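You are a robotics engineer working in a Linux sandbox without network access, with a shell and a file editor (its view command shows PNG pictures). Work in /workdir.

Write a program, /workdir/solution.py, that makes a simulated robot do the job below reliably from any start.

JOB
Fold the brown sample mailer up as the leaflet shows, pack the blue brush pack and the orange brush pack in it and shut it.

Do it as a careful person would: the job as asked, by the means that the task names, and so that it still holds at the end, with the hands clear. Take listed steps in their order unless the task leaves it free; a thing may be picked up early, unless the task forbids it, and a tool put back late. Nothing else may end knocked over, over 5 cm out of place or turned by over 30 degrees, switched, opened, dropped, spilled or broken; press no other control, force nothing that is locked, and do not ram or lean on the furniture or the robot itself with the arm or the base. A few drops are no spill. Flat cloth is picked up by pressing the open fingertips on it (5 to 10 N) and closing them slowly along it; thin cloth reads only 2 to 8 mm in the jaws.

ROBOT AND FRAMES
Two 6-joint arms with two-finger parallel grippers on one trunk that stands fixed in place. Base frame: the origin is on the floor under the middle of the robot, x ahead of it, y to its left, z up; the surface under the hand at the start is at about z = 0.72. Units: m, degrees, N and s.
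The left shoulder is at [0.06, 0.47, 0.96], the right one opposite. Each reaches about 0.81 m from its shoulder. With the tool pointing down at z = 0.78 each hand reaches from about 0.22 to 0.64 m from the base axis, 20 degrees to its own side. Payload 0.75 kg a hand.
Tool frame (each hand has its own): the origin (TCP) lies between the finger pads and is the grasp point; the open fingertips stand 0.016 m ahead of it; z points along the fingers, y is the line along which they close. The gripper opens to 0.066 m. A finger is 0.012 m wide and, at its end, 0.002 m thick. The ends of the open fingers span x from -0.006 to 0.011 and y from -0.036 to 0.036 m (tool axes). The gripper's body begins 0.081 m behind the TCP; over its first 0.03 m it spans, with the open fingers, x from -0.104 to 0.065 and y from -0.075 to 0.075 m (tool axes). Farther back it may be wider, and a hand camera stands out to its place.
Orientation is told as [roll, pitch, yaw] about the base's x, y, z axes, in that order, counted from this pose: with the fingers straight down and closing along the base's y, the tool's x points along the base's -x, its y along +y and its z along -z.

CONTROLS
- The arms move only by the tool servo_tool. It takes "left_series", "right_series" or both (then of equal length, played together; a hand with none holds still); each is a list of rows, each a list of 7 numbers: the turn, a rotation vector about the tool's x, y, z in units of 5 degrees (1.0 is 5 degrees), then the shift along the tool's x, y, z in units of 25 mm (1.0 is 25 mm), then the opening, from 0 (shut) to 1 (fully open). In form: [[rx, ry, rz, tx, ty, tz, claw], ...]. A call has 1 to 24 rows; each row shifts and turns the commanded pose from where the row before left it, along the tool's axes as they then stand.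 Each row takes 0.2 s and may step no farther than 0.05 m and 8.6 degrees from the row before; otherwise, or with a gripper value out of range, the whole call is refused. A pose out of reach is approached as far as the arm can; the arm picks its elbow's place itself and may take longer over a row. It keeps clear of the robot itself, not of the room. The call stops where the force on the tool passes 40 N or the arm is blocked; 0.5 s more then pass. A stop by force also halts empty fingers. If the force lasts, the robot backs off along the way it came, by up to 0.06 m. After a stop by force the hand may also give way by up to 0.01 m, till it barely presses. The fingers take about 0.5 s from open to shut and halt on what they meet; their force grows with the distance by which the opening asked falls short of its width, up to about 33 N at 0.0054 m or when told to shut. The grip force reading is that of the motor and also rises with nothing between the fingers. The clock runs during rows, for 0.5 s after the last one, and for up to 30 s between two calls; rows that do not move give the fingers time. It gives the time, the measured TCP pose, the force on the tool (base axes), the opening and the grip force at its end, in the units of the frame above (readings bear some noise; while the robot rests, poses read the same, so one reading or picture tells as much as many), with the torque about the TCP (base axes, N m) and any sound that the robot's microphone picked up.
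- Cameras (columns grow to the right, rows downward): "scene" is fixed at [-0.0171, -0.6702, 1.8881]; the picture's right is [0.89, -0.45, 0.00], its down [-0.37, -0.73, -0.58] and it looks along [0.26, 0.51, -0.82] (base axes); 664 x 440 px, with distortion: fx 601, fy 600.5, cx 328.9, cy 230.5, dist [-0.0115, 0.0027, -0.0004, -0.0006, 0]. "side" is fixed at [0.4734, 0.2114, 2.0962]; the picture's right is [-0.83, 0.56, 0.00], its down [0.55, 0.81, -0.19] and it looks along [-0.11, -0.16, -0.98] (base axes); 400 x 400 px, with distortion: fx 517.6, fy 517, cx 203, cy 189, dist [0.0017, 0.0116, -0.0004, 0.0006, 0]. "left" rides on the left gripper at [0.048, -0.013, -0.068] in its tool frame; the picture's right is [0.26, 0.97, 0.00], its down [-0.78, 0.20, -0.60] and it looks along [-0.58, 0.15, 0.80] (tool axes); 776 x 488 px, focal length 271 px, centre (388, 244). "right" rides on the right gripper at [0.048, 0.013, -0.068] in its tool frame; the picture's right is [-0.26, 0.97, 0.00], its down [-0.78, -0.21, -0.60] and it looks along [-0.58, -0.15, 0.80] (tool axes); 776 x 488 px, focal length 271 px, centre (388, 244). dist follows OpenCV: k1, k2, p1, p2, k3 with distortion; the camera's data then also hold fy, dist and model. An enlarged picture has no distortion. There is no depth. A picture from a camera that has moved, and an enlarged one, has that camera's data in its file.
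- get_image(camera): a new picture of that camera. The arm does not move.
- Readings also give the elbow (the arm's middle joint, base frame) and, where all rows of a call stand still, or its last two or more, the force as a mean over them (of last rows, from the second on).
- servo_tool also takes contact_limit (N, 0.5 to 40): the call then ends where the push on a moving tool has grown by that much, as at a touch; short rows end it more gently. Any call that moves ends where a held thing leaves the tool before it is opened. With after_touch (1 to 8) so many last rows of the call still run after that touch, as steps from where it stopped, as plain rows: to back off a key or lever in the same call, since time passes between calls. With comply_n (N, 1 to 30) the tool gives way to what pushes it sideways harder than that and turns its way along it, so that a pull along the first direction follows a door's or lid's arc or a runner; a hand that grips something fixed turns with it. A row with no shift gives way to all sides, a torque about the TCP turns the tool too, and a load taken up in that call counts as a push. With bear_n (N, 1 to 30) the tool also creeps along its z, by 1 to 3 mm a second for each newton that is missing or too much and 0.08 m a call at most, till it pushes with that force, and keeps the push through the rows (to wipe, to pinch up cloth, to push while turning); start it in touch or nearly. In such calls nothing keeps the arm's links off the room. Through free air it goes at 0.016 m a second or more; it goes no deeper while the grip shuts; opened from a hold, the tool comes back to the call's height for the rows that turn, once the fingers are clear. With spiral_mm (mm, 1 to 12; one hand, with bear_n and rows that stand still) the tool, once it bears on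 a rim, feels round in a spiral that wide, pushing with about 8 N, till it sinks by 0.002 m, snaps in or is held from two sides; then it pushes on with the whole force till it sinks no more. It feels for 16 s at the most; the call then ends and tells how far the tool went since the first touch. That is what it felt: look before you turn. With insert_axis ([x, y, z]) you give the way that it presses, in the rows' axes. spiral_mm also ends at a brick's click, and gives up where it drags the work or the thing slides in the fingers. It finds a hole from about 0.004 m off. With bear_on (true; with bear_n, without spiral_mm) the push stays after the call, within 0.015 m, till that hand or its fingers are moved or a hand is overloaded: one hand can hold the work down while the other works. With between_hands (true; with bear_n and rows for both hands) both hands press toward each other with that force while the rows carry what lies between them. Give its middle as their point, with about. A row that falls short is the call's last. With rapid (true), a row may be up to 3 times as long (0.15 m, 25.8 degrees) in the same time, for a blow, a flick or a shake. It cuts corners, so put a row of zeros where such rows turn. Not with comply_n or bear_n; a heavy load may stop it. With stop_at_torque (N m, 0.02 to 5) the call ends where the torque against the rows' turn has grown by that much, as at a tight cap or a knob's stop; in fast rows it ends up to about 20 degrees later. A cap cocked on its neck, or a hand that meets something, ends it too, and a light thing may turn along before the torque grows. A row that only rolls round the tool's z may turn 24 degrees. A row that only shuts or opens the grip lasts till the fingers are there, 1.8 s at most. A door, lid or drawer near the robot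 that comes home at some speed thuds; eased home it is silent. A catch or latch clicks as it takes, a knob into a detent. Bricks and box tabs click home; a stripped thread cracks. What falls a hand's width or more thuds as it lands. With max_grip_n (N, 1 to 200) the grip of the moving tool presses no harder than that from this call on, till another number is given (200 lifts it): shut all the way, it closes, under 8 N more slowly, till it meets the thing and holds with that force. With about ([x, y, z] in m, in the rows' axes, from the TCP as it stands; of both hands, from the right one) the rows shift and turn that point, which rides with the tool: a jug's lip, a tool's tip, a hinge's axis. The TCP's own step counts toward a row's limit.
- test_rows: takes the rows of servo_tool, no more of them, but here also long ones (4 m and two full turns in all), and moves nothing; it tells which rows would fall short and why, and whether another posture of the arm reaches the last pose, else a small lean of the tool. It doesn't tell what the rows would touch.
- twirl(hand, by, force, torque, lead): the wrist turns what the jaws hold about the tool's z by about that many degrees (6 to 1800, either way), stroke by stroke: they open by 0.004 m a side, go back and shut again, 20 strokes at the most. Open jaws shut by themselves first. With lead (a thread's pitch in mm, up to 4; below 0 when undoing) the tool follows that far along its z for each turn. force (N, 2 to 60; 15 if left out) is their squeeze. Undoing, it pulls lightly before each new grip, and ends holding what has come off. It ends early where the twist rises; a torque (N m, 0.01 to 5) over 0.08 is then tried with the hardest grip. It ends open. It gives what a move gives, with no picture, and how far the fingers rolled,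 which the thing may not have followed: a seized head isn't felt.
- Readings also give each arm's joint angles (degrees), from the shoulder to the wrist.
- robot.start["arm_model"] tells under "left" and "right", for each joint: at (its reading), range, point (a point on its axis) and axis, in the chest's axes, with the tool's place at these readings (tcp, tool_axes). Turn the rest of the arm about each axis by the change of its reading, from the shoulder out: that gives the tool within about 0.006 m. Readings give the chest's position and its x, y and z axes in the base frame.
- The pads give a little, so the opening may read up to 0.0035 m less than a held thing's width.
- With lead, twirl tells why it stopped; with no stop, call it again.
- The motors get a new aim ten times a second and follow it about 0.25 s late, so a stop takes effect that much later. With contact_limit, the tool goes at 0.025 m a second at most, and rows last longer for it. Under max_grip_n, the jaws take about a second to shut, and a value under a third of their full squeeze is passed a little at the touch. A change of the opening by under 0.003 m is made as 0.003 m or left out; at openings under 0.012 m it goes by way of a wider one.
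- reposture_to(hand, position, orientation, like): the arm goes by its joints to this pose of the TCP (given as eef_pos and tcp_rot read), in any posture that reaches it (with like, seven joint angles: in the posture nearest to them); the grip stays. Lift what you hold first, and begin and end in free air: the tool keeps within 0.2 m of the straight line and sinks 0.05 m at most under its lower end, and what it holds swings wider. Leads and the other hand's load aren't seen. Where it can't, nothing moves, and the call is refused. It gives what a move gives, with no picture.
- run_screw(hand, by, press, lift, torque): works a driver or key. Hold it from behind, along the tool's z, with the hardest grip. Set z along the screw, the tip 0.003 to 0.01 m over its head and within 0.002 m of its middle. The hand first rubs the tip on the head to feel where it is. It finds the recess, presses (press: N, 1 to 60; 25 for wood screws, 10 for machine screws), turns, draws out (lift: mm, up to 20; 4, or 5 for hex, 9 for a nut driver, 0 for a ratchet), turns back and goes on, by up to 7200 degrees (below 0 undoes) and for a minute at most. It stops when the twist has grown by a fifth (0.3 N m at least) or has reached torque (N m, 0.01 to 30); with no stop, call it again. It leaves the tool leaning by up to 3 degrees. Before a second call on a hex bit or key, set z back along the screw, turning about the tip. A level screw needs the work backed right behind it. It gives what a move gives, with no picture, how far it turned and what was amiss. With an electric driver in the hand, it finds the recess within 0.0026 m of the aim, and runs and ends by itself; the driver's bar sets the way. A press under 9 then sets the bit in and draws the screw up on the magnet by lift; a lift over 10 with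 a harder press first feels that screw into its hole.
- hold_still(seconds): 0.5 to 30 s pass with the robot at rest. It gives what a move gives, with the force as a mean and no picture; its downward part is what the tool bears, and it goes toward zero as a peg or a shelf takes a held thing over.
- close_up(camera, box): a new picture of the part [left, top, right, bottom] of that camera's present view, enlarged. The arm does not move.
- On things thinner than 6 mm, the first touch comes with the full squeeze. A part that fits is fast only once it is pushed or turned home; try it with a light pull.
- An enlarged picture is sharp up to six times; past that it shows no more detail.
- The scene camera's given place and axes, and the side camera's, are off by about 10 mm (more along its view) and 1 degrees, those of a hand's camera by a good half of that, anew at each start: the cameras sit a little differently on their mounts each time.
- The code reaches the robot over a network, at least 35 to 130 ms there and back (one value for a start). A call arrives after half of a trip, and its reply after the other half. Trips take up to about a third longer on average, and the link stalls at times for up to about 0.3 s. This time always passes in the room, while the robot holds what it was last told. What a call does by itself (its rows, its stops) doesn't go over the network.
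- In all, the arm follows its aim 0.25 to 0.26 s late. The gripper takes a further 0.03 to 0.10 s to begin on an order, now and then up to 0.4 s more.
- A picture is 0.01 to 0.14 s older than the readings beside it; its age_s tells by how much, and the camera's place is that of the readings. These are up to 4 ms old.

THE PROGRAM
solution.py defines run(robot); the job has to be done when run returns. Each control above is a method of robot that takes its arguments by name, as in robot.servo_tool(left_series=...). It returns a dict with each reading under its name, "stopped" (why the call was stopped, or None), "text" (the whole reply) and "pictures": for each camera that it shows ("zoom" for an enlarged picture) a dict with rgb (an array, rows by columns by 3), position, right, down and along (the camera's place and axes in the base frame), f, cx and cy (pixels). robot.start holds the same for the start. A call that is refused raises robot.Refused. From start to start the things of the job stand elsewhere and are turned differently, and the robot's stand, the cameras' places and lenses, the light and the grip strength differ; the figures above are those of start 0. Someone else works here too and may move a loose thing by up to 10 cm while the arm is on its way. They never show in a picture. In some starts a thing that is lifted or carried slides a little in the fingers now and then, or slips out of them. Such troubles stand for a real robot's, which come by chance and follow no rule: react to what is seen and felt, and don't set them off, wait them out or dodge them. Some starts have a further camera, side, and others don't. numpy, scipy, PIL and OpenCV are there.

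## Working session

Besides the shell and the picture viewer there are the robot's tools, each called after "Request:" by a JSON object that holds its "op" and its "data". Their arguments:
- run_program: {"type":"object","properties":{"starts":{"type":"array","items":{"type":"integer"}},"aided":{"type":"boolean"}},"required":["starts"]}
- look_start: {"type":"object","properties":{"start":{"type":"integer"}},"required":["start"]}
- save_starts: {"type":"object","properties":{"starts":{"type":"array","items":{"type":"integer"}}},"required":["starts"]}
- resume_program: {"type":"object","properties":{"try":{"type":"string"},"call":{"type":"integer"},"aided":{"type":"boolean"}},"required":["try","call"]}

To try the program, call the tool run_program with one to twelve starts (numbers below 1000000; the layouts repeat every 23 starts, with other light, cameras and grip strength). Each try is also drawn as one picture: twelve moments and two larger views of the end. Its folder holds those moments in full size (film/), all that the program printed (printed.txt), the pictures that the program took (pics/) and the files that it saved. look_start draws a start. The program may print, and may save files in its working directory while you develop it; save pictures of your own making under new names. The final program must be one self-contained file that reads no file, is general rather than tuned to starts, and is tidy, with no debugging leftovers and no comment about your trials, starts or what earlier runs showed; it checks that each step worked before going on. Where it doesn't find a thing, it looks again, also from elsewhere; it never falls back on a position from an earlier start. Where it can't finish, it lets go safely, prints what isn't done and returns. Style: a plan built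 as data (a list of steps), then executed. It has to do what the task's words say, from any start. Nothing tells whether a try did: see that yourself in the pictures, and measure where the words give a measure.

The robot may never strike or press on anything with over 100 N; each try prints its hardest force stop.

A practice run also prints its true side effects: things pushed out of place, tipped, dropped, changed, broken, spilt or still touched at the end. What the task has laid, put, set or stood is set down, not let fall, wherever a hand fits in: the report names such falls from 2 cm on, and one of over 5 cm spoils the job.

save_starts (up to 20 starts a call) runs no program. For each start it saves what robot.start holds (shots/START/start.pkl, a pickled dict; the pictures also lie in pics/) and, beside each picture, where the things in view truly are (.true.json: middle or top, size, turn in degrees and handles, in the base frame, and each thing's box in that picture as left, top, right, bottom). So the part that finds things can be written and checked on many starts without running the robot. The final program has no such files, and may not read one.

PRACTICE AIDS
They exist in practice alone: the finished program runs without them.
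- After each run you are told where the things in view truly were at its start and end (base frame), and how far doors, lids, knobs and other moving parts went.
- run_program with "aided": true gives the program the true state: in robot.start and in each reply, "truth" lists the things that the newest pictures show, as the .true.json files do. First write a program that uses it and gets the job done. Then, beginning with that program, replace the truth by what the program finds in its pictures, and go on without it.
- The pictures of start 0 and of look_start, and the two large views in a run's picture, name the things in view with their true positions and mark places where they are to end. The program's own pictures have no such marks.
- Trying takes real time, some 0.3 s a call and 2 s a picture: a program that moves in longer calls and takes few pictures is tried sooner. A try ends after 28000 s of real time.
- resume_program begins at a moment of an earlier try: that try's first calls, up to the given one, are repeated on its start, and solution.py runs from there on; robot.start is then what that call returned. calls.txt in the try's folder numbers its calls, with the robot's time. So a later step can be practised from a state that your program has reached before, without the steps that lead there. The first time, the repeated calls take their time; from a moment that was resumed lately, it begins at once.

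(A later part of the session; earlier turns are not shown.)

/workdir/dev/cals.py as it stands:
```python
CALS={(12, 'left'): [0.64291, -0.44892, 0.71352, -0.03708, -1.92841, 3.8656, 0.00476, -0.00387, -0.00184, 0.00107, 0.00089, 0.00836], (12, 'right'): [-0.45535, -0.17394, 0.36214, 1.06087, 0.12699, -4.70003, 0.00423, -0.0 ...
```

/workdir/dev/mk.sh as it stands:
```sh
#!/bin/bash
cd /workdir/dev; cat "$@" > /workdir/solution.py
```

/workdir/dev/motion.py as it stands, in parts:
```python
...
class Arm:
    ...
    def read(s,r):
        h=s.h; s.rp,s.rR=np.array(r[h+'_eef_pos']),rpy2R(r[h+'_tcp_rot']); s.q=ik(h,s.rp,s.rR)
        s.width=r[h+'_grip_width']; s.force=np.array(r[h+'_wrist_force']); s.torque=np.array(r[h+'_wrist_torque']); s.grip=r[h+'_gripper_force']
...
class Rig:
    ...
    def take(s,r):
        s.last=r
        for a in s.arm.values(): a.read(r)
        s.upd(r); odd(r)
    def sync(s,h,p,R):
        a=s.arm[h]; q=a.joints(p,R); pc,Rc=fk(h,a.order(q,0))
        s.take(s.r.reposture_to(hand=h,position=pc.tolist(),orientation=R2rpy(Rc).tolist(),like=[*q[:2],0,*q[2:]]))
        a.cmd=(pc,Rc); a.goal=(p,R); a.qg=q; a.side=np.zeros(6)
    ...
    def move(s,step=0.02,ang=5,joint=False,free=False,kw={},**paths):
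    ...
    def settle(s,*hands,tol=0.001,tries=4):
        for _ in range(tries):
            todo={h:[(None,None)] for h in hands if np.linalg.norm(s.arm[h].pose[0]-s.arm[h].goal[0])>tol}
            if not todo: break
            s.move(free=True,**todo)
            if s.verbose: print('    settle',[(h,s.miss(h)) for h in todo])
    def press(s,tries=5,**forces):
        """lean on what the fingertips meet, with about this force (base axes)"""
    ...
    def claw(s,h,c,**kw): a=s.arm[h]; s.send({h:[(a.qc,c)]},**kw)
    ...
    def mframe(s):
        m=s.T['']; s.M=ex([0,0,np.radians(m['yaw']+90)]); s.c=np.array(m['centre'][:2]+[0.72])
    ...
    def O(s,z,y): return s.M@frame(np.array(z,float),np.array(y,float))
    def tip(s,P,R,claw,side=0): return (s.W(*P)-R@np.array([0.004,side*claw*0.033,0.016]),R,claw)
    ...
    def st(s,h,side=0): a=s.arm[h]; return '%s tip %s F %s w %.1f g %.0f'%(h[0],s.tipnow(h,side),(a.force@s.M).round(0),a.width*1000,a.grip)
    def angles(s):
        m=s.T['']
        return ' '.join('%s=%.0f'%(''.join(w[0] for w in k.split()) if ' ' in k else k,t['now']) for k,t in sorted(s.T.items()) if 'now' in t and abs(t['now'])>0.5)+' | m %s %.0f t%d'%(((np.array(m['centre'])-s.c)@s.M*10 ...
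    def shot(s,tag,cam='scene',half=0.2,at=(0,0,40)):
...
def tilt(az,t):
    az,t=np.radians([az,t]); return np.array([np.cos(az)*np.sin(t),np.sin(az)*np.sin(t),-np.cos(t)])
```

Request:
{"op": "run_program", "data": {"starts": [12], "aided": true}}

```text
start 12: the program ran to its end; ended at 94 s after 40 calls; force stops 0; side effects: mailer is still touched; picture: runs/021_start12/film.png
truly, at the start (base frame, m): brown sample mailer middle [0.359, 0.101, 0.721], turned -59.0 degrees; blue brush pack middle [0.473, -0.228, 0.733], turned -70.0 degrees; brown sample mailer inside top [0.362, 0.103, 0.723], turned -59.0 degrees; orange brush pack middle [0.398, -0.256, 0.733], turned -70.0 degrees; black sample tray middle [0.435, -0.242, 0.724], turned -160.0 degrees; brown sample mailer front wall middle [0.288, 0.058, 0.721], turned to 0.0 degrees (shut 90.0, open 0.0); brown sample mailer left outer wall middle [0.295, 0.208, 0.721], turned to -0.0 degrees (shut 90.0, open 0.0); brown sample mailer back wall middle [0.43, 0.143, 0.721], turned to -0.0 degrees (shut 90.0, open 0.0); brown sample mailer left front ear middle [0.231, 0.155, 0.721], turned to -0.0 degrees (shut 90.0, open 0.0); brown sample mailer left back ear middle [0.371, 0.239, 0.721], turned to 0.0 degrees (shut 90.0, open 0.0); brown sample mailer left wall top middle [0.277, 0.238, 0.721], turned to -0.0 degrees (shut 90.0, open 0.0); brown sample mailer right outer wall middle [0.423, -0.007, 0.721], turned to -0.0 degrees (shut 90.0, open 0.0); brown sample mailer right front ear middle [0.347, -0.038, 0.721], turned to -0.0 degrees (shut 90.0, open 0.0); brown sample mailer left inner wall middle [0.259, 0.267, 0.721], turned to -0.0 degrees (shut 90.0, open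 0.0); brown sample mailer right back ear middle [0.487, 0.046, 0.721], turned to 0.0 degrees (shut 90.0, open 0.0); brown sample mailer right inner wall middle [0.459, -0.066, 0.721], turned to -0.0 degrees (shut 90.0, open 0.0)
truly, at the end (base frame, m): brown sample mailer middle [0.361, 0.095, 0.721], turned -59.0 degrees; blue brush pack middle [0.473, -0.228, 0.733], turned -70.0 degrees; brown sample mailer inside top [0.365, 0.097, 0.723], turned -59.0 degrees; orange brush pack middle [0.398, -0.256, 0.733], turned -70.0 degrees; brown sample mailer left wall top middle [0.287, 0.218, 0.766], turned to 4.1 degrees (shut 90.0, open 0.0); brown sample mailer left outer wall middle [0.3, 0.195, 0.742], turned to 41.2 degrees (shut 90.0, open 0.0); brown sample mailer left inner wall middle [0.277, 0.234, 0.793], turned to 11.0 degrees (shut 90.0, open 0.0); brown sample mailer left back ear middle [0.372, 0.234, 0.722], turned to 0.2 degrees (shut 90.0, open 0.0); brown sample mailer back wall middle [0.432, 0.139, 0.722], turned to 0.0 degrees (shut 90.0, open 0.0); brown sample mailer right outer wall middle [0.426, -0.011, 0.722], turned to 0.2 degrees (shut 90.0, open 0.0); brown sample mailer right back ear middle [0.489, 0.042, 0.722], turned to 0.1 degrees (shut 90.0, open 0.0); brown sample mailer front wall middle [0.291, 0.052, 0.722], turned to 0.1 degrees (shut 90.0, open 0.0); brown sample mailer right wall top middle [0.444, -0.041, 0.722], turned to -0.0 degrees (shut 90.0, open 0.0); brown sample mailer left front ear middle [0.233, 0.149, 0.722], turned to -0.0 degrees (shut 90.0, open 0.0); brown sample mailer right front ear middle [0.35, -0.043, 0.722], turned to 0.0 degrees (shut 90.0, open 0.0); brown sample mailer left lid wing middle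 [0.447, 0.271, 0.722], turned to -0.0 degrees (shut 90.0, open 0.0)
truly, parts that move: brown sample mailer front wall turns from 90 (shut) to 0 (open) degrees: 0 at the start, 0 to 0.1 on the way, 0.1 at the end; brown sample mailer left outer wall turns from 90 (shut) to 0 (open) degrees: -0 at the start, -0.1 to 85.8 on the way, 41.2 at the end; brown sample mailer back wall turns from 90 (shut) to 0 (open) degrees: -0 at the start, -0 to 0.1 on the way, 0 at the end; brown sample mailer left front ear turns from 90 (shut) to 0 (open) degrees: -0 at the start, -0 to -0 on the way, -0 at the end; brown sample mailer left back ear turns from 90 (shut) to 0 (open) degrees: 0 at the start, 0 to 0.2 on the way, 0.2 at the end; brown sample mailer left wall top turns from 90 (shut) to 0 (open) degrees: -0 at the start, -0 to 15.5 on the way, 4.1 at the end; brown sample mailer right outer wall turns from 90 (shut) to 0 (open) degrees: -0 at the start, -0 to 0.4 on the way, 0.2 at the end; brown sample mailer right front ear turns from 90 (shut) to 0 (open) degrees: -0 at the start, -0 to 0.1 on the way, 0 at the end
r tip [ 23.8 -41.1   5.9] F [ 5.  3. 14.] w 0.0 g 26  | m [-1 -1  1] 0 t0
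l tip [ 24.6 229.1   1.5] F [1. 1. 1.] w 66.0 g 0  | m [-1 -1  1] 0 t0
l tip [ 24.8 219.9   1.7] F [2. 9. 7.] w 38.5 g 4  | m [-1 -4  1] 0 t0
l tip [ 24.3 219.2   7.1] F [ 2.  6. -2.] w 36.2 g 4 low=2 | m [-1 -4  1] 0 t0
l tip [ 24.4 218.5  14. ] F [ 3.  5. -2.] w 36.0 g 3 liw=3 low=2 lwt=3 | m [-1 -4  1] 0 t0
l tip [ 24.1 216.1  21.2] F [ 0.  5. -1.] w 33.0 g 4 liw=9 lwt=9 | m [-1 -4  1] 0 t0
l tip [ 23.9 213.8  27.3] F [-1.  6. -1.] w 26.2 g 3 liw=12 lwt=12 | m [-2 -5  1] 0 t0
l tip [ 23.6 209.7  34.9] F [1. 9. 2.] w 16.8 g 5 liw=17 lwt=15 | m [-1 -5  1] 0 t0
l tip [ 23.7 203.1  43.1] F [-2.  9.  5.] w 5.5 g 4 liw=26 lwt=16 | m [-1 -5  1] 0 t0
l tip [ 24.6 197.2  50.1] F [ 0.  0. -2.] w 0.0 g 12 liw=9 lwt=3 | m [-1 -6  1] 0 t0
l tip [ 24.6 196.5  55.8] F [-1. -1. -2.] w 0.0 g 12 liw=9 lwt=3 | m [-1 -6  1] 0 t0
1 up | liw=9 lwt=3 | m [-1 -6  1] 0 t0
liw=9 lwt=3 | m [-1 -6  1] 0 t0
2 off | liw=9 lwt=3 | m [-1 -6  1] 0 t0
l tip [ 23.3 217.3   5.4] F [-1.  2. -2.] w 65.8 g 0 liw=9 lwt=3 | m [-1 -6  1] 0 t0
l tip [ 22.9 203.8   4.3] F [0. 2. 0.] w 65.8 g 0 liw=12 low=1 lwt=4 | m [-1 -6  1] 0 t0
l tip [ 22.2 188.1   3.8] F [-1.  3.  2.] w 65.8 g 1 liw=14 low=4 lwt=6 | m [-1 -6  1] 0 t0
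l tip [ 23.7 173.9   4.1] F [-1.  3.  1.] w 65.8 g 0 liw=16 low=7 lwt=8 | m [-1 -6  1] 0 t0
l tip [ 24.3 158.5   4.2] F [-1.  3.  1.] w 65.8 g 0 liw=22 low=7 lwt=12 | m [-1 -6  1] 0 t0
l tip [ 24.5 154.    1.4] F [-1. 18. 16.] w 66.0 g 1 liw=24 low=6 lwt=14 | m [-1 -6  1] 0 t0
3 under | liw=24 low=6 lwt=14 | m [-1 -6  1] 0 t0
30 l tip [ 23.5 141.3  25.4] F [ 1.  1. -6.] w 66.0 g 0 liw=12 low=30 lwt=5 | m [-1 -6  1] 0 t0
4 top | liw=12 low=30 lwt=5 | m [-1 -6  1] 0 t0
back l tip [ 26.6 145.5   9.8] F [ 1. -0.  1.] w 65.8 g 0 liw=16 low=18 lwt=8 | m [-1 -6  1] 0 t0
60 l tip [ 24.5 123.   43.5] F [ 0.  1. -3.] w 66.0 g 1 liw=11 low=54 lwt=4 | m [-1 -6  1] 0 t0
5 top | liw=11 low=54 lwt=4 | m [-1 -6  1] 0 t0
back l tip [ 24.7 143.    9.9] F [-0. -2.  2.] w 65.8 g 0 liw=11 low=24 lwt=4 | m [-1 -6  1] 0 t0
90 l tip [23.7 95.7 51.1] F [-0.  4.  3.] w 65.8 g 0 liw=11 low=86 lwt=4 | m [-1 -6  1] 0 t0
6 top | liw=11 low=86 lwt=4 | m [-1 -6  1] 0 t0
back l tip [ 25.7 143.2  10.5] F [-0. -2.  1.] w 65.8 g 0 liw=11 low=41 lwt=4 | m [-1 -6  1] 0 t0
7 rel | liw=11 low=41 lwt=4 | m [-1 -6  1] 0 t0
```

```bash
cd /workdir/dev; cat > e12.py <<'E'
def run(robot):
    b=Rig(robot); b.mframe()
    for h in b.arm: b.arm[h].cal=np.array(CALS[12,h])
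    L='left'; H='right'; Rh=b.O(tilt(55,40),(0,1,0)); Rl=b.O(tilt(-90,10),(0,1,0))
    X=25; hp=(25,-80)
    b.sync(H,*b.tip((*hp,150),Rh,0)[:2]); b.sync(L,*b.tip((X,229,150),Rl,1,1)[:2])
    mv=lambda w,**k:b.move(**{L:w},**k)
    b.move(free=True,**{H:[b.tip((*hp,9),Rh,0)],L:[b.tip((X,229,6),Rl,1,1)]}); b.settle('left','right')
    b.press(**{H:(0,0,-10)})
    mv([b.tip((X,229,1.2),Rl,1,1)],step=0.002)
    b.claw(L,0,max_grip_n=5)
    mv([(b.arm[L].goal[0]+[0,0,.038],None)],step=0.003); print(b.st(L,1),b.angles())
    b.claw(L,1,max_grip_n=200); print(b.angles()); mv([b.tip((X,245,50),Rl,1,1)])
    R2=b.O(tilt(-90,40),(0,1,0))
    mv([b.tip((X,245,5),R2,1,1),b.tip((X,175,5),R2,1,1)],step=0.01)
    arc=lambda a,r=55:(X,93+r*np.cos(np.radians(a)),r*np.sin(np.radians(a)))
    Ra=lambda a:b.O(tilt(-90,np.interp(a,[0,90,170],[40,40,5])),(0,1,0))
    mv([b.tip(arc(15,75),R2,1,1),b.tip(arc(25),R2,0,1)],step=0.01); at=25
    def to(a):
        nonlocal at
        mv([b.tip(arc(x),Ra(x),0,1) for x in np.linspace(at,a,int(abs(a-at)/8)+2)[1:]],step=0.01); at=a; print(a,b.st(L,1),b.angles())
    for a in (50,70,90,80,70,60,50,40,20,90): to(a)
    to(20); to(90); robot.hold_still(seconds=30); to(20)
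    for a in (90,110,130,30,130,150,40,150,160,170): to(a)
    b.shot('flat')
    for a in (150,130,110,90,50): to(a)
    b.shot('rel')
    mv([b.tip(arc(50,170),Ra(50),0,1),b.tip(arc(130,170),Ra(170),0,1),b.tip(arc(130,55),Ra(170),0,1)]); print(b.angles())
    Ra=lambda a:b.O(tilt(-90,0),(0,1,0)); at=130
    for a in (70,120,50,120,30,120,10,120): to(a)
E
./mk.sh lib0.py kin.py cals.py motion.py e12.py
```

```text
(no output)
```

Request:
{"op": "run_program", "data": {"starts": [12], "aided": true}}

```text
start 12: the program crashed; ended at 31 s after 14 calls; force stops 1, the hardest at 40 N; side effects: mailer is still touched; mailer left inner is still touched; picture: runs/022_start12/film.png
truly, at the start (base frame, m): brown sample mailer middle [0.359, 0.101, 0.721], turned -59.0 degrees; blue brush pack middle [0.473, -0.228, 0.733], turned -70.0 degrees; brown sample mailer inside top [0.362, 0.103, 0.723], turned -59.0 degrees; orange brush pack middle [0.398, -0.256, 0.733], turned -70.0 degrees; black sample tray middle [0.435, -0.242, 0.724], turned -160.0 degrees; brown sample mailer front wall middle [0.288, 0.058, 0.721], turned to 0.0 degrees (shut 90.0, open 0.0); brown sample mailer left outer wall middle [0.295, 0.208, 0.721], turned to -0.0 degrees (shut 90.0, open 0.0); brown sample mailer back wall middle [0.43, 0.143, 0.721], turned to -0.0 degrees (shut 90.0, open 0.0); brown sample mailer left front ear middle [0.231, 0.155, 0.721], turned to -0.0 degrees (shut 90.0, open 0.0); brown sample mailer left back ear middle [0.371, 0.239, 0.721], turned to 0.0 degrees (shut 90.0, open 0.0); brown sample mailer left wall top middle [0.277, 0.238, 0.721], turned to -0.0 degrees (shut 90.0, open 0.0); brown sample mailer right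 outer wall middle [0.423, -0.007, 0.721], turned to -0.0 degrees (shut 90.0, open 0.0); brown sample mailer right front ear middle [0.347, -0.038, 0.721], turned to -0.0 degrees (shut 90.0, open 0.0); brown sample mailer left inner wall middle [0.259, 0.267, 0.721], turned to -0.0 degrees (shut 90.0, open 0.0); brown sample mailer right back ear middle [0.487, 0.046, 0.721], turned to 0.0 degrees (shut 90.0, open 0.0); brown sample mailer right inner wall middle [0.459, -0.066, 0.721], turned to -0.0 degrees (shut 90.0, open 0.0)
truly, at the end (base frame, m): brown sample mailer middle [0.369, 0.087, 0.721], turned -57.0 degrees; blue brush pack middle [0.473, -0.228, 0.733], turned -70.0 degrees; brown sample mailer inside top [0.372, 0.089, 0.723], turned -57.0 degrees; orange brush pack middle [0.398, -0.256, 0.733], turned -70.0 degrees; brown sample mailer left inner wall middle [0.263, 0.25, 0.722], turned to 0.1 degrees (shut 90.0, open 0.0); brown sample mailer right outer wall middle [0.437, -0.018, 0.722], turned to 0.0 degrees (shut 90.0, open 0.0); brown sample mailer left wall top middle [0.282, 0.221, 0.722], turned to 0.1 degrees (shut 90.0, open 0.0); brown sample mailer right back ear middle [0.499, 0.037, 0.722], turned to 0.1 degrees (shut 90.0, open 0.0); brown sample mailer right wall top middle [0.456, -0.047, 0.722], turned to 0.0 degrees (shut 90.0, open 0.0); brown sample mailer left outer wall middle [0.301, 0.192, 0.721], turned to -0.0 degrees (shut 90.0, open 0.0); brown sample mailer back wall middle [0.439, 0.132, 0.722], turned to 0.0 degrees (shut 90.0, open 0.0); brown sample mailer right front ear middle [0.362, -0.052, 0.722], turned to 0.1 degrees (shut 90.0, open 0.0); brown sample mailer right inner wall middle [0.475, -0.075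, 0.722], turned to -0.0 degrees (shut 90.0, open 0.0); brown sample mailer left back ear middle [0.376, 0.226, 0.722], turned to 0.0 degrees (shut 90.0, open 0.0); brown sample mailer front wall middle [0.3, 0.042, 0.722], turned to 0.1 degrees (shut 90.0, open 0.0); brown sample mailer right lid wing middle [0.564, 0.089, 0.722], turned to 0.0 degrees (shut 90.0, open 0.0)
truly, parts that move: brown sample mailer front wall turns from 90 (shut) to 0 (open) degrees: 0 at the start, 0 to 0.1 on the way, 0.1 at the end; brown sample mailer left outer wall turns from 90 (shut) to 0 (open) degrees: -0 at the start, -0 to 3.1 on the way, -0 at the end; brown sample mailer back wall turns from 90 (shut) to 0 (open) degrees: -0 at the start, -0 to -0 on the way, 0 at the end; brown sample mailer left front ear turns from 90 (shut) to 0 (open) degrees: -0 at the start, -0 to -0 on the way, 0 at the end; brown sample mailer left back ear turns from 90 (shut) to 0 (open) degrees: 0 at the start, 0 to 0 on the way, 0 at the end; brown sample mailer left wall top turns from 90 (shut) to 0 (open) degrees: -0 at the start, -0 to 17.1 on the way, 0.1 at the end; brown sample mailer right outer wall turns from 90 (shut) to 0 (open) degrees: -0 at the start, -0 to -0 on the way, 0 at the end; brown sample mailer right front ear turns from 90 (shut) to 0 (open) degrees: -0 at the start, -0 to 0.1 on the way, 0.1 at the end
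l tip [ 24.  209.1  43. ] F [-1.  6. -1.] w 17.7 g 2 liw=16 low=3 lwt=17 | m [-2 -3  1] 0 t0
liw=2 lwt=3 | m [-2 -3  1] 0 t0
  ! stops so far: 1, the hardest at 40 N
  ! stopped in row 14 (left hand): the force on the tool passed its limit at 40 N (the readings are from after the stop); the commanded pose is now the measured one
Traceback (most recent call last):
  File "solution.py", line 203, in run
    mv([b.tip((X,245,5),R2,1,1),b.tip((X,175,5),R2,1,1)],step=0.01)
    ~~^^^^^^^^^^^^^^^^^^^^^^^^^^^^^^^^^^^^^^^^^^^^^^^^^^^^^^^^^^^^^
  File "solution.py", line 195, in <lambda>
    mv=lambda w,**k:b.move(**{L:w},**k)
                    ~~~~~~^^^^^^^^^^^^^
  File "solution.py", line 140, in move
    s.send(orders,**kw)
    ~~~~~~^^^^^^^^^^^^^
  File "solution.py", line 125, in send
    if s.last['stopped'] or 'out of reach' in s.last['text']: raise Short(s.last['stopped'])
                                                              ^^^^^^^^^^^^^^^^^^^^^^^^^^^^^^
<run_path>.Short: stopped in row 14 (left hand): the force on the tool passed its limit at 40 N (the readings are from after the stop); the commanded pose is now the measured one
```

```bash
cd /workdir/dev; python3 - <<'E'
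s=open('e12.py').read()
s=s.replace("mv([(b.arm[L].goal[0]+[0,0,.038],None)],step=0.003); print(b.st(L,1),b.angles())","p=b.arm[L].goal[0]; mv([(p+b.M@[0,-.066*(1-np.cos(a)),.066*np.sin(a)],None) for a in np.radians([15,30,45,60])],step=0.003); print(b.st(L,1),b.angles())")
s=s.replace("mv([b.tip((X,245,50),Rl,1,1)])","mv([b.tip((X,245,60),Rl,1,1)]); print(b.angles())")
open('e12.py','w').write(s)
E
./mk.sh lib0.py kin.py cals.py motion.py e12.py
```

```text
(no output)
```

Request:
{"op": "run_program", "data": {"starts": [12], "aided": true}}

```text
start 12: the program crashed; ended at 41 s after 19 calls; force stops 1, the hardest at 46 N; side effects: mailer is still touched; mailer left inner is still touched; picture: runs/023_start12/film.png
truly, at the start (base frame, m): brown sample mailer middle [0.359, 0.101, 0.721], turned -59.0 degrees; blue brush pack middle [0.473, -0.228, 0.733], turned -70.0 degrees; brown sample mailer inside top [0.362, 0.103, 0.723], turned -59.0 degrees; orange brush pack middle [0.398, -0.256, 0.733], turned -70.0 degrees; black sample tray middle [0.435, -0.242, 0.724], turned -160.0 degrees; brown sample mailer front wall middle [0.288, 0.058, 0.721], turned to 0.0 degrees (shut 90.0, open 0.0); brown sample mailer left outer wall middle [0.295, 0.208, 0.721], turned to -0.0 degrees (shut 90.0, open 0.0); brown sample mailer back wall middle [0.43, 0.143, 0.721], turned to -0.0 degrees (shut 90.0, open 0.0); brown sample mailer left front ear middle [0.231, 0.155, 0.721], turned to -0.0 degrees (shut 90.0, open 0.0); brown sample mailer left back ear middle [0.371, 0.239, 0.721], turned to 0.0 degrees (shut 90.0, open 0.0); brown sample mailer left wall top middle [0.277, 0.238, 0.721], turned to -0.0 degrees (shut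 90.0, open 0.0); brown sample mailer right outer wall middle [0.423, -0.007, 0.721], turned to -0.0 degrees (shut 90.0, open 0.0); brown sample mailer right front ear middle [0.347, -0.038, 0.721], turned to -0.0 degrees (shut 90.0, open 0.0); brown sample mailer left inner wall middle [0.259, 0.267, 0.721], turned to -0.0 degrees (shut 90.0, open 0.0); brown sample mailer right back ear middle [0.487, 0.046, 0.721], turned to 0.0 degrees (shut 90.0, open 0.0); brown sample mailer right inner wall middle [0.459, -0.066, 0.721], turned to -0.0 degrees (shut 90.0, open 0.0)
truly, at the end (base frame, m): brown sample mailer middle [0.378, 0.079, 0.721], turned -57.0 degrees; blue brush pack middle [0.474, -0.23, 0.733], turned -70.0 degrees; brown sample mailer inside top [0.381, 0.081, 0.723], turned -57.0 degrees; orange brush pack middle [0.398, -0.257, 0.733], turned -70.0 degrees; brown sample mailer left inner wall middle [0.298, 0.203, 0.806], turned to -9.8 degrees (shut 90.0, open 0.0); brown sample mailer left wall top middle [0.31, 0.184, 0.78], turned to -4.7 degrees (shut 90.0, open 0.0); brown sample mailer right outer wall middle [0.445, -0.026, 0.722], turned to 0.2 degrees (shut 90.0, open 0.0); brown sample mailer left outer wall middle [0.319, 0.17, 0.75], turned to 62.2 degrees (shut 90.0, open 0.0); brown sample mailer right back ear middle [0.507, 0.029, 0.722], turned to 1.2 degrees (shut 90.0, open 0.0); brown sample mailer right wall top middle [0.464, -0.055, 0.722], turned to 0.0 degrees (shut 90.0, open 0.0); brown sample mailer left back ear middle [0.385, 0.218, 0.722], turned to 0.1 degrees (shut 90.0, open 0.0); brown sample mailer back wall middle [0.448, 0.124, 0.722], turned to 0.1 degrees (shut 90.0, open 0.0); brown sample mailer right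 front ear middle [0.37, -0.06, 0.722], turned to 0.2 degrees (shut 90.0, open 0.0); brown sample mailer right inner wall middle [0.483, -0.084, 0.722], turned to -0.0 degrees (shut 90.0, open 0.0); brown sample mailer front wall middle [0.308, 0.034, 0.722], turned to 0.2 degrees (shut 90.0, open 0.0); brown sample mailer left front ear middle [0.248, 0.129, 0.722], turned to 0.0 degrees (shut 90.0, open 0.0)
truly, parts that move: brown sample mailer front wall turns from 90 (shut) to 0 (open) degrees: 0 at the start, 0 to 0.2 on the way, 0.2 at the end; brown sample mailer left outer wall turns from 90 (shut) to 0 (open) degrees: -0 at the start, -0 to 63 on the way, 62.2 at the end; brown sample mailer back wall turns from 90 (shut) to 0 (open) degrees: -0 at the start, -0 to 0.1 on the way, 0.1 at the end; brown sample mailer left front ear turns from 90 (shut) to 0 (open) degrees: -0 at the start, -0 to -0 on the way, 0 at the end; brown sample mailer left back ear turns from 90 (shut) to 0 (open) degrees: 0 at the start, 0 to 0.1 on the way, 0.1 at the end; brown sample mailer left wall top turns from 90 (shut) to 0 (open) degrees: -0 at the start, -5 to 6.2 on the way, -4.7 at the end; brown sample mailer right outer wall turns from 90 (shut) to 0 (open) degrees: -0 at the start, -0 to 0.2 on the way, 0.2 at the end; brown sample mailer right front ear turns from 90 (shut) to 0 (open) degrees: -0 at the start, -0 to 0.2 on the way, 0.2 at the end
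l tip [ 25.3 163.6  65.9] F [-0. -0. -2.] w 0.0 g 0 liw=28 lwt=-1 | m [-1 -3  1] 0 t0
liw=28 lwt=-1 | m [-1 -3  1] 0 t0
liw=28 lwt=-1 | m [-1 -3  1] 0 t0
50 l tip [ 25.4 144.   34.9] F [-1. 22.  5.] w 2.0 g 33 liw=22 low=26 lwt=5 rbe=1 | m [  3 -19   1] 2 t0
70 l tip [ 27.8 116.2  57.3] F [-2. 20. 20.] w 2.0 g 33 liw=1 low=51 lwt=-3 rbe=1 | m [  5 -29   1] 2 t0
  ! stops so far: 1, the hardest at 46 N
  ! stopped in row 3 (left hand): the force on the tool passed its limit at 46 N (the readings are from after the stop); the commanded pose is now the measured one
Traceback (most recent call last):
  File "solution.py", line 210, in run
    for a in (50,70,90,80,70,60,50,40,20,90): to(a)
                                              ~~^^^
  File "solution.py", line 209, in to
    mv([b.tip(arc(x),Ra(x),0,1) for x in np.linspace(at,a,int(abs(a-at)/8)+2)[1:]],step=0.01); at=a; print(a,b.st(L,1),b.angles())
    ~~^^^^^^^^^^^^^^^^^^^^^^^^^^^^^^^^^^^^^^^^^^^^^^^^^^^^^^^^^^^^^^^^^^^^^^^^^^^^^^^^^^^^^^^
  File "solution.py", line 195, in <lambda>
    mv=lambda w,**k:b.move(**{L:w},**k)
                    ~~~~~~^^^^^^^^^^^^^
  File "solution.py", line 140, in move
    s.send(orders,**kw)
    ~~~~~~^^^^^^^^^^^^^
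  File "solution.py", line 125, in send
    if s.last['stopped'] or 'out of reach' in s.last['text']: raise Short(s.last['stopped'])
                                                              ^^^^^^^^^^^^^^^^^^^^^^^^^^^^^^
<run_path>.Short: stopped in row 3 (left hand): the force on the tool passed its limit at 46 N (the readings are from after the stop); the commanded pose is now the measured one
```

```bash
cd /workdir; cat runs/023_start12/printed.txt
```

```text
l tip [ 25.3 163.6  65.9] F [-0. -0. -2.] w 0.0 g 0 liw=28 lwt=-1 | m [-1 -3  1] 0 t0
liw=28 lwt=-1 | m [-1 -3  1] 0 t0
liw=28 lwt=-1 | m [-1 -3  1] 0 t0
50 l tip [ 25.4 144.   34.9] F [-1. 22.  5.] w 2.0 g 33 liw=22 low=26 lwt=5 rbe=1 | m [  3 -19   1] 2 t0
70 l tip [ 27.8 116.2  57.3] F [-2. 20. 20.] w 2.0 g 33 liw=1 low=51 lwt=-3 rbe=1 | m [  5 -29   1] 2 t0
  ! stops so far: 1, the hardest at 46 N
  ! stopped in row 3 (left hand): the force on the tool passed its limit at 46 N (the readings are from after the stop); the commanded pose is now the measured one
Traceback (most recent call last):
  File "solution.py", line 210, in run
    for a in (50,70,90,80,70,60,50,40,20,90): to(a)
                                              ~~^^^
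  File "solution.py", line 209, in to
    mv([b.tip(arc(x),Ra(x),0,1) for x in np.linspace(at,a,int(abs(a-at)/8)+2)[1:]],step=0.01); at=a; print(a,b.st(L,1),b.angles())
    ~~^^^^^^^^^^^^^^^^^^^^^^^^^^^^^^^^^^^^^^^^^^^^^^^^^^^^^^^^^^^^^^^^^^^^^^^^^^^^^^^^^^^^^^^
  File "solution.py", line 195, in <lambda>
    mv=lambda w,**k:b.move(**{L:w},**k)
                    ~~~~~~^^^^^^^^^^^^^
  File "solution.py", line 140, in move
    s.send(orders,**kw)
    ~~~~~~^^^^^^^^^^^^^
  File "solution.py", line 125, in send
    if s.last['stopped'] or 'out of reach' in s.last['text']: raise Short(s.last['stopped'])
                                                              ^^^^^^^^^^^^^^^^^^^^^^^^^^^^^^
<run_path>.Short: stopped in row 3 (left hand): the force on the tool passed its limit at 46 N (the readings are from after the stop); the commanded pose is now the measured one
```

```bash
cd /workdir/dev; python3 - <<'E'
s=open('e12.py').read()
s=s.replace("R2=b.O(tilt(-90,40),(0,1,0))","R2=b.O(tilt(-90,50),(0,1,0))")
s=s.replace("mv([b.tip((X,245,5),R2,1,1),b.tip((X,175,5),R2,1,1)],step=0.01)","mv([b.tip((X,245,30),R2,0,1),b.tip((X,245,6),R2,0,1),b.tip((X,190,6),R2,0,1)],step=0.01); print(b.angles())")
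s=s.replace("[40,40,5]","[50,50,5]").replace("mv([b.tip(arc(15,75),R2,1,1),b.tip(arc(25),R2,0,1)],step=0.01)","mv([b.tip(arc(15,75),R2,0,1),b.tip(arc(25),R2,0,1)],step=0.01)")
open('e12.py','w').write(s)
E
./mk.sh lib0.py kin.py cals.py motion.py e12.py; python3 -c "import mujoco" 2>&1 | tail -1; which gcc cc g++ clang; python3 -c "import numba" 2>&1 | tail -1
```

```text
ModuleNotFoundError: No module named 'numba'which: no gcc in (/usr/local/sbin:/usr/local/bin:/usr/sbin:/usr/bin:/sbin:/bin)
which: no cc in (/usr/local/sbin:/usr/local/bin:/usr/sbin:/usr/bin:/sbin:/bin)
which: no g++ in (/usr/local/sbin:/usr/local/bin:/usr/sbin:/usr/bin:/sbin:/bin)
which: no clang in (/usr/local/sbin:/usr/local/bin:/usr/sbin:/usr/bin:/sbin:/bin)
```

Request:
{"op": "run_program", "data": {"starts": [12], "aided": true}}

```text
start 12: the program crashed; ended at 34 s after 16 calls; force stops 0; side effects: mailer is still touched; picture: runs/024_start12/film.png
truly, at the start (base frame, m): brown sample mailer middle [0.359, 0.101, 0.721], turned -59.0 degrees; blue brush pack middle [0.473, -0.228, 0.733], turned -70.0 degrees; brown sample mailer inside top [0.362, 0.103, 0.723], turned -59.0 degrees; orange brush pack middle [0.398, -0.256, 0.733], turned -70.0 degrees; black sample tray middle [0.435, -0.242, 0.724], turned -160.0 degrees; brown sample mailer front wall middle [0.288, 0.058, 0.721], turned to 0.0 degrees (shut 90.0, open 0.0); brown sample mailer left outer wall middle [0.295, 0.208, 0.721], turned to -0.0 degrees (shut 90.0, open 0.0); brown sample mailer back wall middle [0.43, 0.143, 0.721], turned to -0.0 degrees (shut 90.0, open 0.0); brown sample mailer left front ear middle [0.231, 0.155, 0.721], turned to -0.0 degrees (shut 90.0, open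 0.0); brown sample mailer left back ear middle [0.371, 0.239, 0.721], turned to 0.0 degrees (shut 90.0, open 0.0); brown sample mailer left wall top middle [0.277, 0.238, 0.721], turned to -0.0 degrees (shut 90.0, open 0.0); brown sample mailer right outer wall middle [0.423, -0.007, 0.721], turned to -0.0 degrees (shut 90.0, open 0.0); brown sample mailer right front ear middle [0.347, -0.038, 0.721], turned to -0.0 degrees (shut 90.0, open 0.0); brown sample mailer left inner wall middle [0.259, 0.267, 0.721], turned to -0.0 degrees (shut 90.0, open 0.0); brown sample mailer right back ear middle [0.487, 0.046, 0.721], turned to 0.0 degrees (shut 90.0, open 0.0); brown sample mailer right inner wall middle [0.459, -0.066, 0.721], turned to -0.0 degrees (shut 90.0, open 0.0)
truly, at the end (base frame, m): brown sample mailer middle [0.36, 0.098, 0.721], turned -59.0 degrees; blue brush pack middle [0.473, -0.228, 0.733], turned -70.0 degrees; brown sample mailer inside top [0.363, 0.1, 0.723], turned -59.0 degrees; orange brush pack middle [0.398, -0.256, 0.733], turned -70.0 degrees; brown sample mailer right outer wall middle [0.425, -0.009, 0.722], turned to 0.0 degrees (shut 90.0, open 0.0); brown sample mailer right back ear middle [0.488, 0.044, 0.722], turned to 0.0 degrees (shut 90.0, open 0.0); brown sample mailer left inner wall middle [0.261, 0.261, 0.735], turned to 26.3 degrees (shut 90.0, open 0.0); brown sample mailer right wall top middle [0.443, -0.039, 0.722], turned to -0.0 degrees (shut 90.0, open 0.0); brown sample mailer left wall top middle [0.277, 0.234, 0.722], turned to -0.7 degrees (shut 90.0, open 0.0); brown sample mailer back wall middle [0.431, 0.141, 0.721], turned to 0.0 degrees (shut 90.0, open 0.0); brown sample mailer right front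 ear middle [0.349, -0.041, 0.722], turned to 0.0 degrees (shut 90.0, open 0.0); brown sample mailer right inner wall middle [0.461, -0.068, 0.722], turned to -0.0 degrees (shut 90.0, open 0.0); brown sample mailer front wall middle [0.289, 0.055, 0.722], turned to 0.1 degrees (shut 90.0, open 0.0); brown sample mailer left outer wall middle [0.295, 0.205, 0.722], turned to 0.1 degrees (shut 90.0, open 0.0); brown sample mailer right lid wing middle [0.555, 0.093, 0.722], turned to 0.0 degrees (shut 90.0, open 0.0); brown sample mailer left back ear middle [0.371, 0.236, 0.722], turned to 0.0 degrees (shut 90.0, open 0.0)
truly, parts that move: brown sample mailer front wall turns from 90 (shut) to 0 (open) degrees: 0 at the start, 0 to 0.1 on the way, 0.1 at the end; brown sample mailer left outer wall turns from 90 (shut) to 0 (open) degrees: -0 at the start, -0 to 0.1 on the way, 0.1 at the end; brown sample mailer back wall turns from 90 (shut) to 0 (open) degrees: -0 at the start, -0 to -0 on the way, 0 at the end; brown sample mailer left front ear turns from 90 (shut) to 0 (open) degrees: -0 at the start, -0 to -0 on the way, -0 at the end; brown sample mailer left back ear turns from 90 (shut) to 0 (open) degrees: 0 at the start, 0 to 0 on the way, 0 at the end; brown sample mailer left wall top turns from 90 (shut) to 0 (open) degrees: -0 at the start, -0.7 to -0 on the way, -0.7 at the end; brown sample mailer right outer wall turns from 90 (shut) to 0 (open) degrees: -0 at the start, -0 to -0 on the way, 0 at the end; brown sample mailer right front ear turns from 90 (shut) to 0 (open) degrees: -0 at the start, -0 to -0 on the way, 0 at the end
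l tip [ 24.8 163.7  66.4] F [ 1.  0. -2.] w 0.0 g 11 liw=26 lwt=-1 | m [-1 -3  1] 0 t0
liw=26 lwt=-1 | m [-1 -3  1] 0 t0
liw=26 lwt=-1 | m [-1 -3  1] 0 t0
  ! left hand out of reach, approached as far as the arm can: row 7 (row 7: the arm would meet the robot's body; short by 0.003 m and 2.0 degrees)
Traceback (most recent call last):
  File "solution.py", line 203, in run
    mv([b.tip((X,245,30),R2,0,1),b.tip((X,245,6),R2,0,1),b.tip((X,190,6),R2,0,1)],step=0.01); print(b.angles())
    ~~^^^^^^^^^^^^^^^^^^^^^^^^^^^^^^^^^^^^^^^^^^^^^^^^^^^^^^^^^^^^^^^^^^^^^^^^^^^^^^^^^^^^^^
  File "solution.py", line 195, in <lambda>
    mv=lambda w,**k:b.move(**{L:w},**k)
                    ~~~~~~^^^^^^^^^^^^^
  File "solution.py", line 140, in move
    s.send(orders,**kw)
    ~~~~~~^^^^^^^^^^^^^
  File "solution.py", line 125, in send
    if s.last['stopped'] or 'out of reach' in s.last['text']: raise Short(s.last['stopped'])
                                                              ^^^^^^^^^^^^^^^^^^^^^^^^^^^^^^
<run_path>.Short: None
```

```bash
cd /workdir; head -32 runs/024_start12/printed.txt
```

```text
l tip [ 24.8 163.7  66.4] F [ 1.  0. -2.] w 0.0 g 11 liw=26 lwt=-1 | m [-1 -3  1] 0 t0
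liw=26 lwt=-1 | m [-1 -3  1] 0 t0
liw=26 lwt=-1 | m [-1 -3  1] 0 t0
  ! left hand out of reach, approached as far as the arm can: row 7 (row 7: the arm would meet the robot's body; short by 0.003 m and 2.0 degrees)
Traceback (most recent call last):
  File "solution.py", line 203, in run
    mv([b.tip((X,245,30),R2,0,1),b.tip((X,245,6),R2,0,1),b.tip((X,190,6),R2,0,1)],step=0.01); print(b.angles())
    ~~^^^^^^^^^^^^^^^^^^^^^^^^^^^^^^^^^^^^^^^^^^^^^^^^^^^^^^^^^^^^^^^^^^^^^^^^^^^^^^^^^^^^^^
  File "solution.py", line 195, in <lambda>
    mv=lambda w,**k:b.move(**{L:w},**k)
                    ~~~~~~^^^^^^^^^^^^^
  File "solution.py", line 140, in move
    s.send(orders,**kw)
    ~~~~~~^^^^^^^^^^^^^
  File "solution.py", line 125, in send
    if s.last['stopped'] or 'out of reach' in s.last['text']: raise Short(s.last['stopped'])
                                                              ^^^^^^^^^^^^^^^^^^^^^^^^^^^^^^
<run_path>.Short: None
```

```bash
cd /tmp; python3 -c "import mujoco; print(mujoco.__version__)"; python3 -m pip list 2>/dev/null | head -40
```

```text
3.10.0
```

```bash
cd /workdir/dev; python3 - <<'E'
s=open('e12.py').read()
s=s.replace("R2=b.O(tilt(-90,50),(0,1,0))","R2=b.O(tilt(-115,45),(0,1,0))")
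s=s.replace("tilt(-90,np.interp(a,[0,90,170],[50,50,5]))","tilt(-115,np.interp(a,[0,90,170],[45,45,5]))")
open('e12.py','w').write(s)
E
./mk.sh lib0.py kin.py cals.py motion.py e12.py
```

```text
(no output)
```

Request:
{"op": "run_program", "data": {"starts": [12], "aided": true}}

```text
start 12: the program crashed; ended at 118 s after 40 calls; force stops 1, the hardest at 45 N; side effects: mailer is still touched; mailer left side is still touched; picture: runs/025_start12/film.png
truly, at the start (base frame, m): brown sample mailer middle [0.359, 0.101, 0.721], turned -59.0 degrees; blue brush pack middle [0.473, -0.228, 0.733], turned -70.0 degrees; brown sample mailer inside top [0.362, 0.103, 0.723], turned -59.0 degrees; orange brush pack middle [0.398, -0.256, 0.733], turned -70.0 degrees; black sample tray middle [0.435, -0.242, 0.724], turned -160.0 degrees; brown sample mailer front wall middle [0.288, 0.058, 0.721], turned to 0.0 degrees (shut 90.0, open 0.0); brown sample mailer left outer wall middle [0.295, 0.208, 0.721], turned to -0.0 degrees (shut 90.0, open 0.0); brown sample mailer back wall middle [0.43, 0.143, 0.721], turned to -0.0 degrees (shut 90.0, open 0.0); brown sample mailer left front ear middle [0.231, 0.155, 0.721], turned to -0.0 degrees (shut 90.0, open 0.0); brown sample mailer left back ear middle [0.371, 0.239, 0.721], turned to 0.0 degrees (shut 90.0, open 0.0); brown sample mailer left wall top middle [0.277, 0.238, 0.721], turned to -0.0 degrees (shut 90.0, open 0.0); brown sample mailer right outer wall middle [0.423, -0.007, 0.721], turned to -0.0 degrees (shut 90.0, open 0.0); brown sample mailer right front ear middle [0.347, -0.038, 0.721], turned to -0.0 degrees (shut 90.0, open 0.0); brown sample mailer left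 inner wall middle [0.259, 0.267, 0.721], turned to -0.0 degrees (shut 90.0, open 0.0); brown sample mailer right back ear middle [0.487, 0.046, 0.721], turned to 0.0 degrees (shut 90.0, open 0.0); brown sample mailer right inner wall middle [0.459, -0.066, 0.721], turned to -0.0 degrees (shut 90.0, open 0.0)
truly, at the end (base frame, m): brown sample mailer middle [0.372, 0.085, 0.721], turned -56.0 degrees; blue brush pack middle [0.473, -0.228, 0.733], turned -70.0 degrees; brown sample mailer inside top [0.376, 0.087, 0.723], turned -56.0 degrees; orange brush pack middle [0.398, -0.256, 0.733], turned -70.0 degrees; brown sample mailer left outer wall middle [0.334, 0.141, 0.741], turned to 141.4 degrees (shut 90.0, open 0.0); brown sample mailer left wall top middle [0.349, 0.119, 0.763], turned to 6.8 degrees (shut 90.0, open 0.0); brown sample mailer right outer wall middle [0.442, -0.019, 0.722], turned to 0.1 degrees (shut 90.0, open 0.0); brown sample mailer left inner wall middle [0.368, 0.091, 0.766], turned to 28.1 degrees (shut 90.0, open 0.0); brown sample mailer right back ear middle [0.503, 0.037, 0.722], turned to 0.1 degrees (shut 90.0, open 0.0); brown sample mailer right wall top middle [0.461, -0.048, 0.722], turned to -0.0 degrees (shut 90.0, open 0.0); brown sample mailer left back ear middle [0.377, 0.223, 0.722], turned to 0.1 degrees (shut 90.0, open 0.0); brown sample mailer back wall middle [0.441, 0.131, 0.721], turned to 0.0 degrees (shut 90.0, open 0.0); brown sample mailer right front ear middle [0.367, -0.054, 0.722], turned to 0.0 degrees (shut 90.0, open 0.0); brown sample mailer right inner wall middle [0.48, -0.076, 0.722], turned to -0.0 degrees (shut 90.0, open 0.0); brown sample mailer left front ear middle [0.242, 0.133, 0.722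], turned to 0.0 degrees (shut 90.0, open 0.0); brown sample mailer front wall middle [0.304, 0.039, 0.721], turned to -0.0 degrees (shut 90.0, open 0.0)
truly, parts that move: brown sample mailer front wall turns from 90 (shut) to 0 (open) degrees: 0 at the start, 0 to 0.1 on the way, -0 at the end; brown sample mailer left outer wall turns from 90 (shut) to 0 (open) degrees: -0 at the start, -0 to 142.3 on the way, 141.4 at the end; brown sample mailer back wall turns from 90 (shut) to 0 (open) degrees: -0 at the start, -0 to -0 on the way, 0 at the end; brown sample mailer left front ear turns from 90 (shut) to 0 (open) degrees: -0 at the start, -0 to -0 on the way, 0 at the end; brown sample mailer left back ear turns from 90 (shut) to 0 (open) degrees: 0 at the start, 0 to 0.1 on the way, 0.1 at the end; brown sample mailer left wall top turns from 90 (shut) to 0 (open) degrees: -0 at the start, -0.9 to 10.6 on the way, 6.8 at the end; brown sample mailer right outer wall turns from 90 (shut) to 0 (open) degrees: -0 at the start, -0 to 0.1 on the way, 0.1 at the end; brown sample mailer right front ear turns from 90 (shut) to 0 (open) degrees: -0 at the start, -0 to -0 on the way, 0 at the end
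t=7 | m [  3 -22   1] 3 t0
20 l tip [ 26.8 142.9  20.6] F [ 0. -1.  1.] w 0.0 g 26 liw=28 low=41 lwt=7 | m [  3 -20   1] 3 t0
90 l tip [24.2 93.8 54.1] F [-1.  3.  1.] w 0.0 g 25 liw=28 low=73 lwt=7 | m [  3 -20   1] 3 t0
110 l tip [25.  75.1 51.4] F [ 0.  3. -2.] w 0.0 g 26 liw=28 low=93 lwt=7 | m [  3 -20   1] 3 t0
130 l tip [25.4 58.1 42.2] F [-1.  4.  2.] w 0.0 g 26 liw=28 low=116 lwt=7 | m [  3 -20   1] 3 t0
30 l tip [ 26.7 139.3  29. ] F [ 1. -1.  1.] w 0.0 g 26 liw=28 low=57 lwt=7 | m [  3 -20   1] 3 t0
130 l tip [25.  58.  42.9] F [-1.  3.  2.] w 0.0 g 25 liw=28 low=116 lwt=7 | m [  3 -20   1] 3 t0
150 l tip [25.  46.3 30. ] F [-0.  4.  3.] w 0.0 g 26 liw=28 low=139 lwt=7 | m [  3 -20   1] 3 t0
40 l tip [ 26.  133.   35.6] F [ 0. -1.  1.] w 0.0 g 26 liw=28 low=71 lwt=7 | m [  3 -20   1] 3 t0
150 l tip [25.5 44.9 29.7] F [-1.  5.  5.] w 0.0 g 26 liw=28 low=140 lwt=7 | m [  2 -20   1] 3 t0
160 l tip [25.9 43.5 28.2] F [-3. 19. 23.] w 0.0 g 25 liw=28 low=142 lwt=7 | m [  2 -20   1] 3 t0
  ! stops so far: 1, the hardest at 45 N
  ! stopped in row 3 (left hand): the force on the tool passed its limit at 45 N (the readings are from after the stop); the commanded pose is now the measured one
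Traceback (most recent call last):
  File "solution.py", line 212, in run
    for a in (90,110,130,30,130,150,40,150,160,170): to(a)
                                                     ~~^^^
  File "solution.py", line 209, in to
    mv([b.tip(arc(x),Ra(x),0,1) for x in np.linspace(at,a,int(abs(a-at)/8)+2)[1:]],step=0.01); at=a; print(a,b.st(L,1),b.angles())
    ~~^^^^^^^^^^^^^^^^^^^^^^^^^^^^^^^^^^^^^^^^^^^^^^^^^^^^^^^^^^^^^^^^^^^^^^^^^^^^^^^^^^^^^^^
  File "solution.py", line 195, in <lambda>
    mv=lambda w,**k:b.move(**{L:w},**k)
                    ~~~~~~^^^^^^^^^^^^^
  File "solution.py", line 140, in move
    s.send(orders,**kw)
    ~~~~~~^^^^^^^^^^^^^
  File "solution.py", line 125, in send
    if s.last['stopped'] or 'out of reach' in s.last['text']: raise Short(s.last['stopped'])
                                                              ^^^^^^^^^^^^^^^^^^^^^^^^^^^^^^
<run_path>.Short: stopped in row 3 (left hand): the force on the tool passed its limit at 45 N (the readings are from after the stop); the commanded pose is now the measured one
```

```bash
cd /workdir; head -32 runs/025_start12/printed.txt
```

```text
l tip [ 25.3 163.6  65.9] F [-0. -0. -2.] w 0.0 g 0 liw=28 lwt=-1 | m [-1 -3  1] 0 t0
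liw=28 lwt=-1 | m [-1 -3  1] 0 t0
liw=28 lwt=-1 | m [-1 -3  1] 0 t0
liw=27 lwt=-1 | m [  2 -16   1] 2 t0
50 l tip [ 23.9 130.1  42.7] F [-0.  5. -0.] w 0.0 g 25 liw=31 low=36 lwt=11 | m [  4 -23   1] 3 t0
70 l tip [ 23.6 114.4  51. ] F [1. 2. 0.] w 0.0 g 26 liw=29 low=52 lwt=8 | m [  4 -23   1] 3 t0
90 l tip [24.  95.3 54. ] F [-1.  3.  1.] w 0.0 g 25 liw=29 low=69 lwt=7 | m [  4 -23   1] 3 t0
80 l tip [ 26.1 101.1  56.2] F [ 1. -1. -3.] w 0.0 g 26 liw=29 low=65 lwt=7 | m [  4 -23   1] 3 t0
70 l tip [ 25.9 110.3  52.5] F [ 1. -1.  1.] w 0.0 g 26 liw=29 low=57 lwt=7 | m [  4 -23   1] 3 t0
60 l tip [ 26.8 119.7  48.8] F [ 1. -1.  1.] w 0.0 g 26 liw=29 low=48 lwt=7 | m [  4 -23   1] 3 t0
50 l tip [ 26.8 126.7  43.8] F [ 1. -1.  2.] w 0.0 g 26 liw=29 low=41 lwt=7 | m [  4 -23   1] 3 t0
40 l tip [ 26.6 134.   36.9] F [ 1. -1.  1.] w 0.0 g 26 liw=29 low=34 lwt=7 | m [  4 -23   1] 3 t0
20 l tip [ 26.2 143.3  20.6] F [ 1. -2.  1.] w 0.0 g 26 liw=29 low=33 lwt=7 | m [  3 -22   1] 3 t0
90 l tip [23.8 94.8 53.9] F [-1.  4.  3.] w 0.0 g 26 liw=28 low=71 lwt=7 | m [  3 -22   1] 3 t0
20 l tip [ 27.6 142.7  19.4] F [ 0. -1.  0.] w 0.0 g 26 liw=28 low=35 lwt=7 | m [  3 -22   1] 3 t0
90 l tip [24.3 94.9 54.9] F [-1.  4.  2.] w 0.0 g 26 liw=28 low=71 lwt=7 | m [  3 -22   1] 3 t0
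20 l tip [ 26.8 142.9  20.6] F [ 0. -1.  1.] w 0.0 g 26 liw=28 low=41 lwt=7 | m [  3 -20   1] 3 t0
90 l tip [24.2 93.8 54.1] F [-1.  3.  1.] w 0.0 g 25 liw=28 low=73 lwt=7 | m [  3 -20   1] 3 t0
110 l tip [25.  75.1 51.4] F [ 0.  3. -2.] w 0.0 g 26 liw=28 low=93 lwt=7 | m [  3 -20   1] 3 t0
130 l tip [25.4 58.1 42.2] F [-1.  4.  2.] w 0.0 g 26 liw=28 low=116 lwt=7 | m [  3 -20   1] 3 t0
30 l tip [ 26.7 139.3  29. ] F [ 1. -1.  1.] w 0.0 g 26 liw=28 low=57 lwt=7 | m [  3 -20   1] 3 t0
130 l tip [25.  58.  42.9] F [-1.  3.  2.] w 0.0 g 25 liw=28 low=116 lwt=7 | m [  3 -20   1] 3 t0
150 l tip [25.  46.3 30. ] F [-0.  4.  3.] w 0.0 g 26 liw=28 low=139 lwt=7 | m [  3 -20   1] 3 t0
40 l tip [ 26.  133.   35.6] F [ 0. -1.  1.] w 0.0 g 26 liw=28 low=71 lwt=7 | m [  3 -20   1] 3 t0
150 l tip [25.5 44.9 29.7] F [-1.  5.  5.] w 0.0 g 26 liw=28 low=140 lwt=7 | m [  2 -20   1] 3 t0
160 l tip [25.9 43.5 28.2] F [-3. 19. 23.] w 0.0 g 25 liw=28 low=142 lwt=7 | m [  2 -20   1] 3 t0
  ! stops so far: 1, the hardest at 45 N
  ! stopped in row 3 (left hand): the force on the tool passed its limit at 45 N (the readings are from after the stop); the commanded pose is now the measured one
Traceback (most recent call last):
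```

```bash
cd /workdir/dev; python3 - <<'E'
s=open('e12.py').read()
i=s.index("    for a in (50,70,90,80")
s=s[:i]+'''    to(147); to(40)
    for t in (2,4,8,16,30,60,120,240):
        to(147)
        for k in range(int(np.ceil(t/30))): b.take(robot.hold_still(seconds=min(t,30)))
        print('held',t,b.last['clock']); to(40)
    for k in range(4): b.take(robot.hold_still(seconds=30)); print(b.angles())
    mv([b.tip(arc(30,170),Ra(50),0,1),b.tip(arc(90,170),Ra(170),0,1),b.tip(arc(160,170),Ra(170),0,1),b.tip(arc(160,55),Ra(170),0,1)]); print(b.angles())
'''
s=s.replace("print(a,b.st(L,1),b.angles())","print(a,b.angles())")
open('e12.py','w').write(s)
E
./mk.sh lib0.py kin.py cals.py motion.py e12.py; sed -i '$ d' /workdir/solution.py
```

```text
(no output)
```

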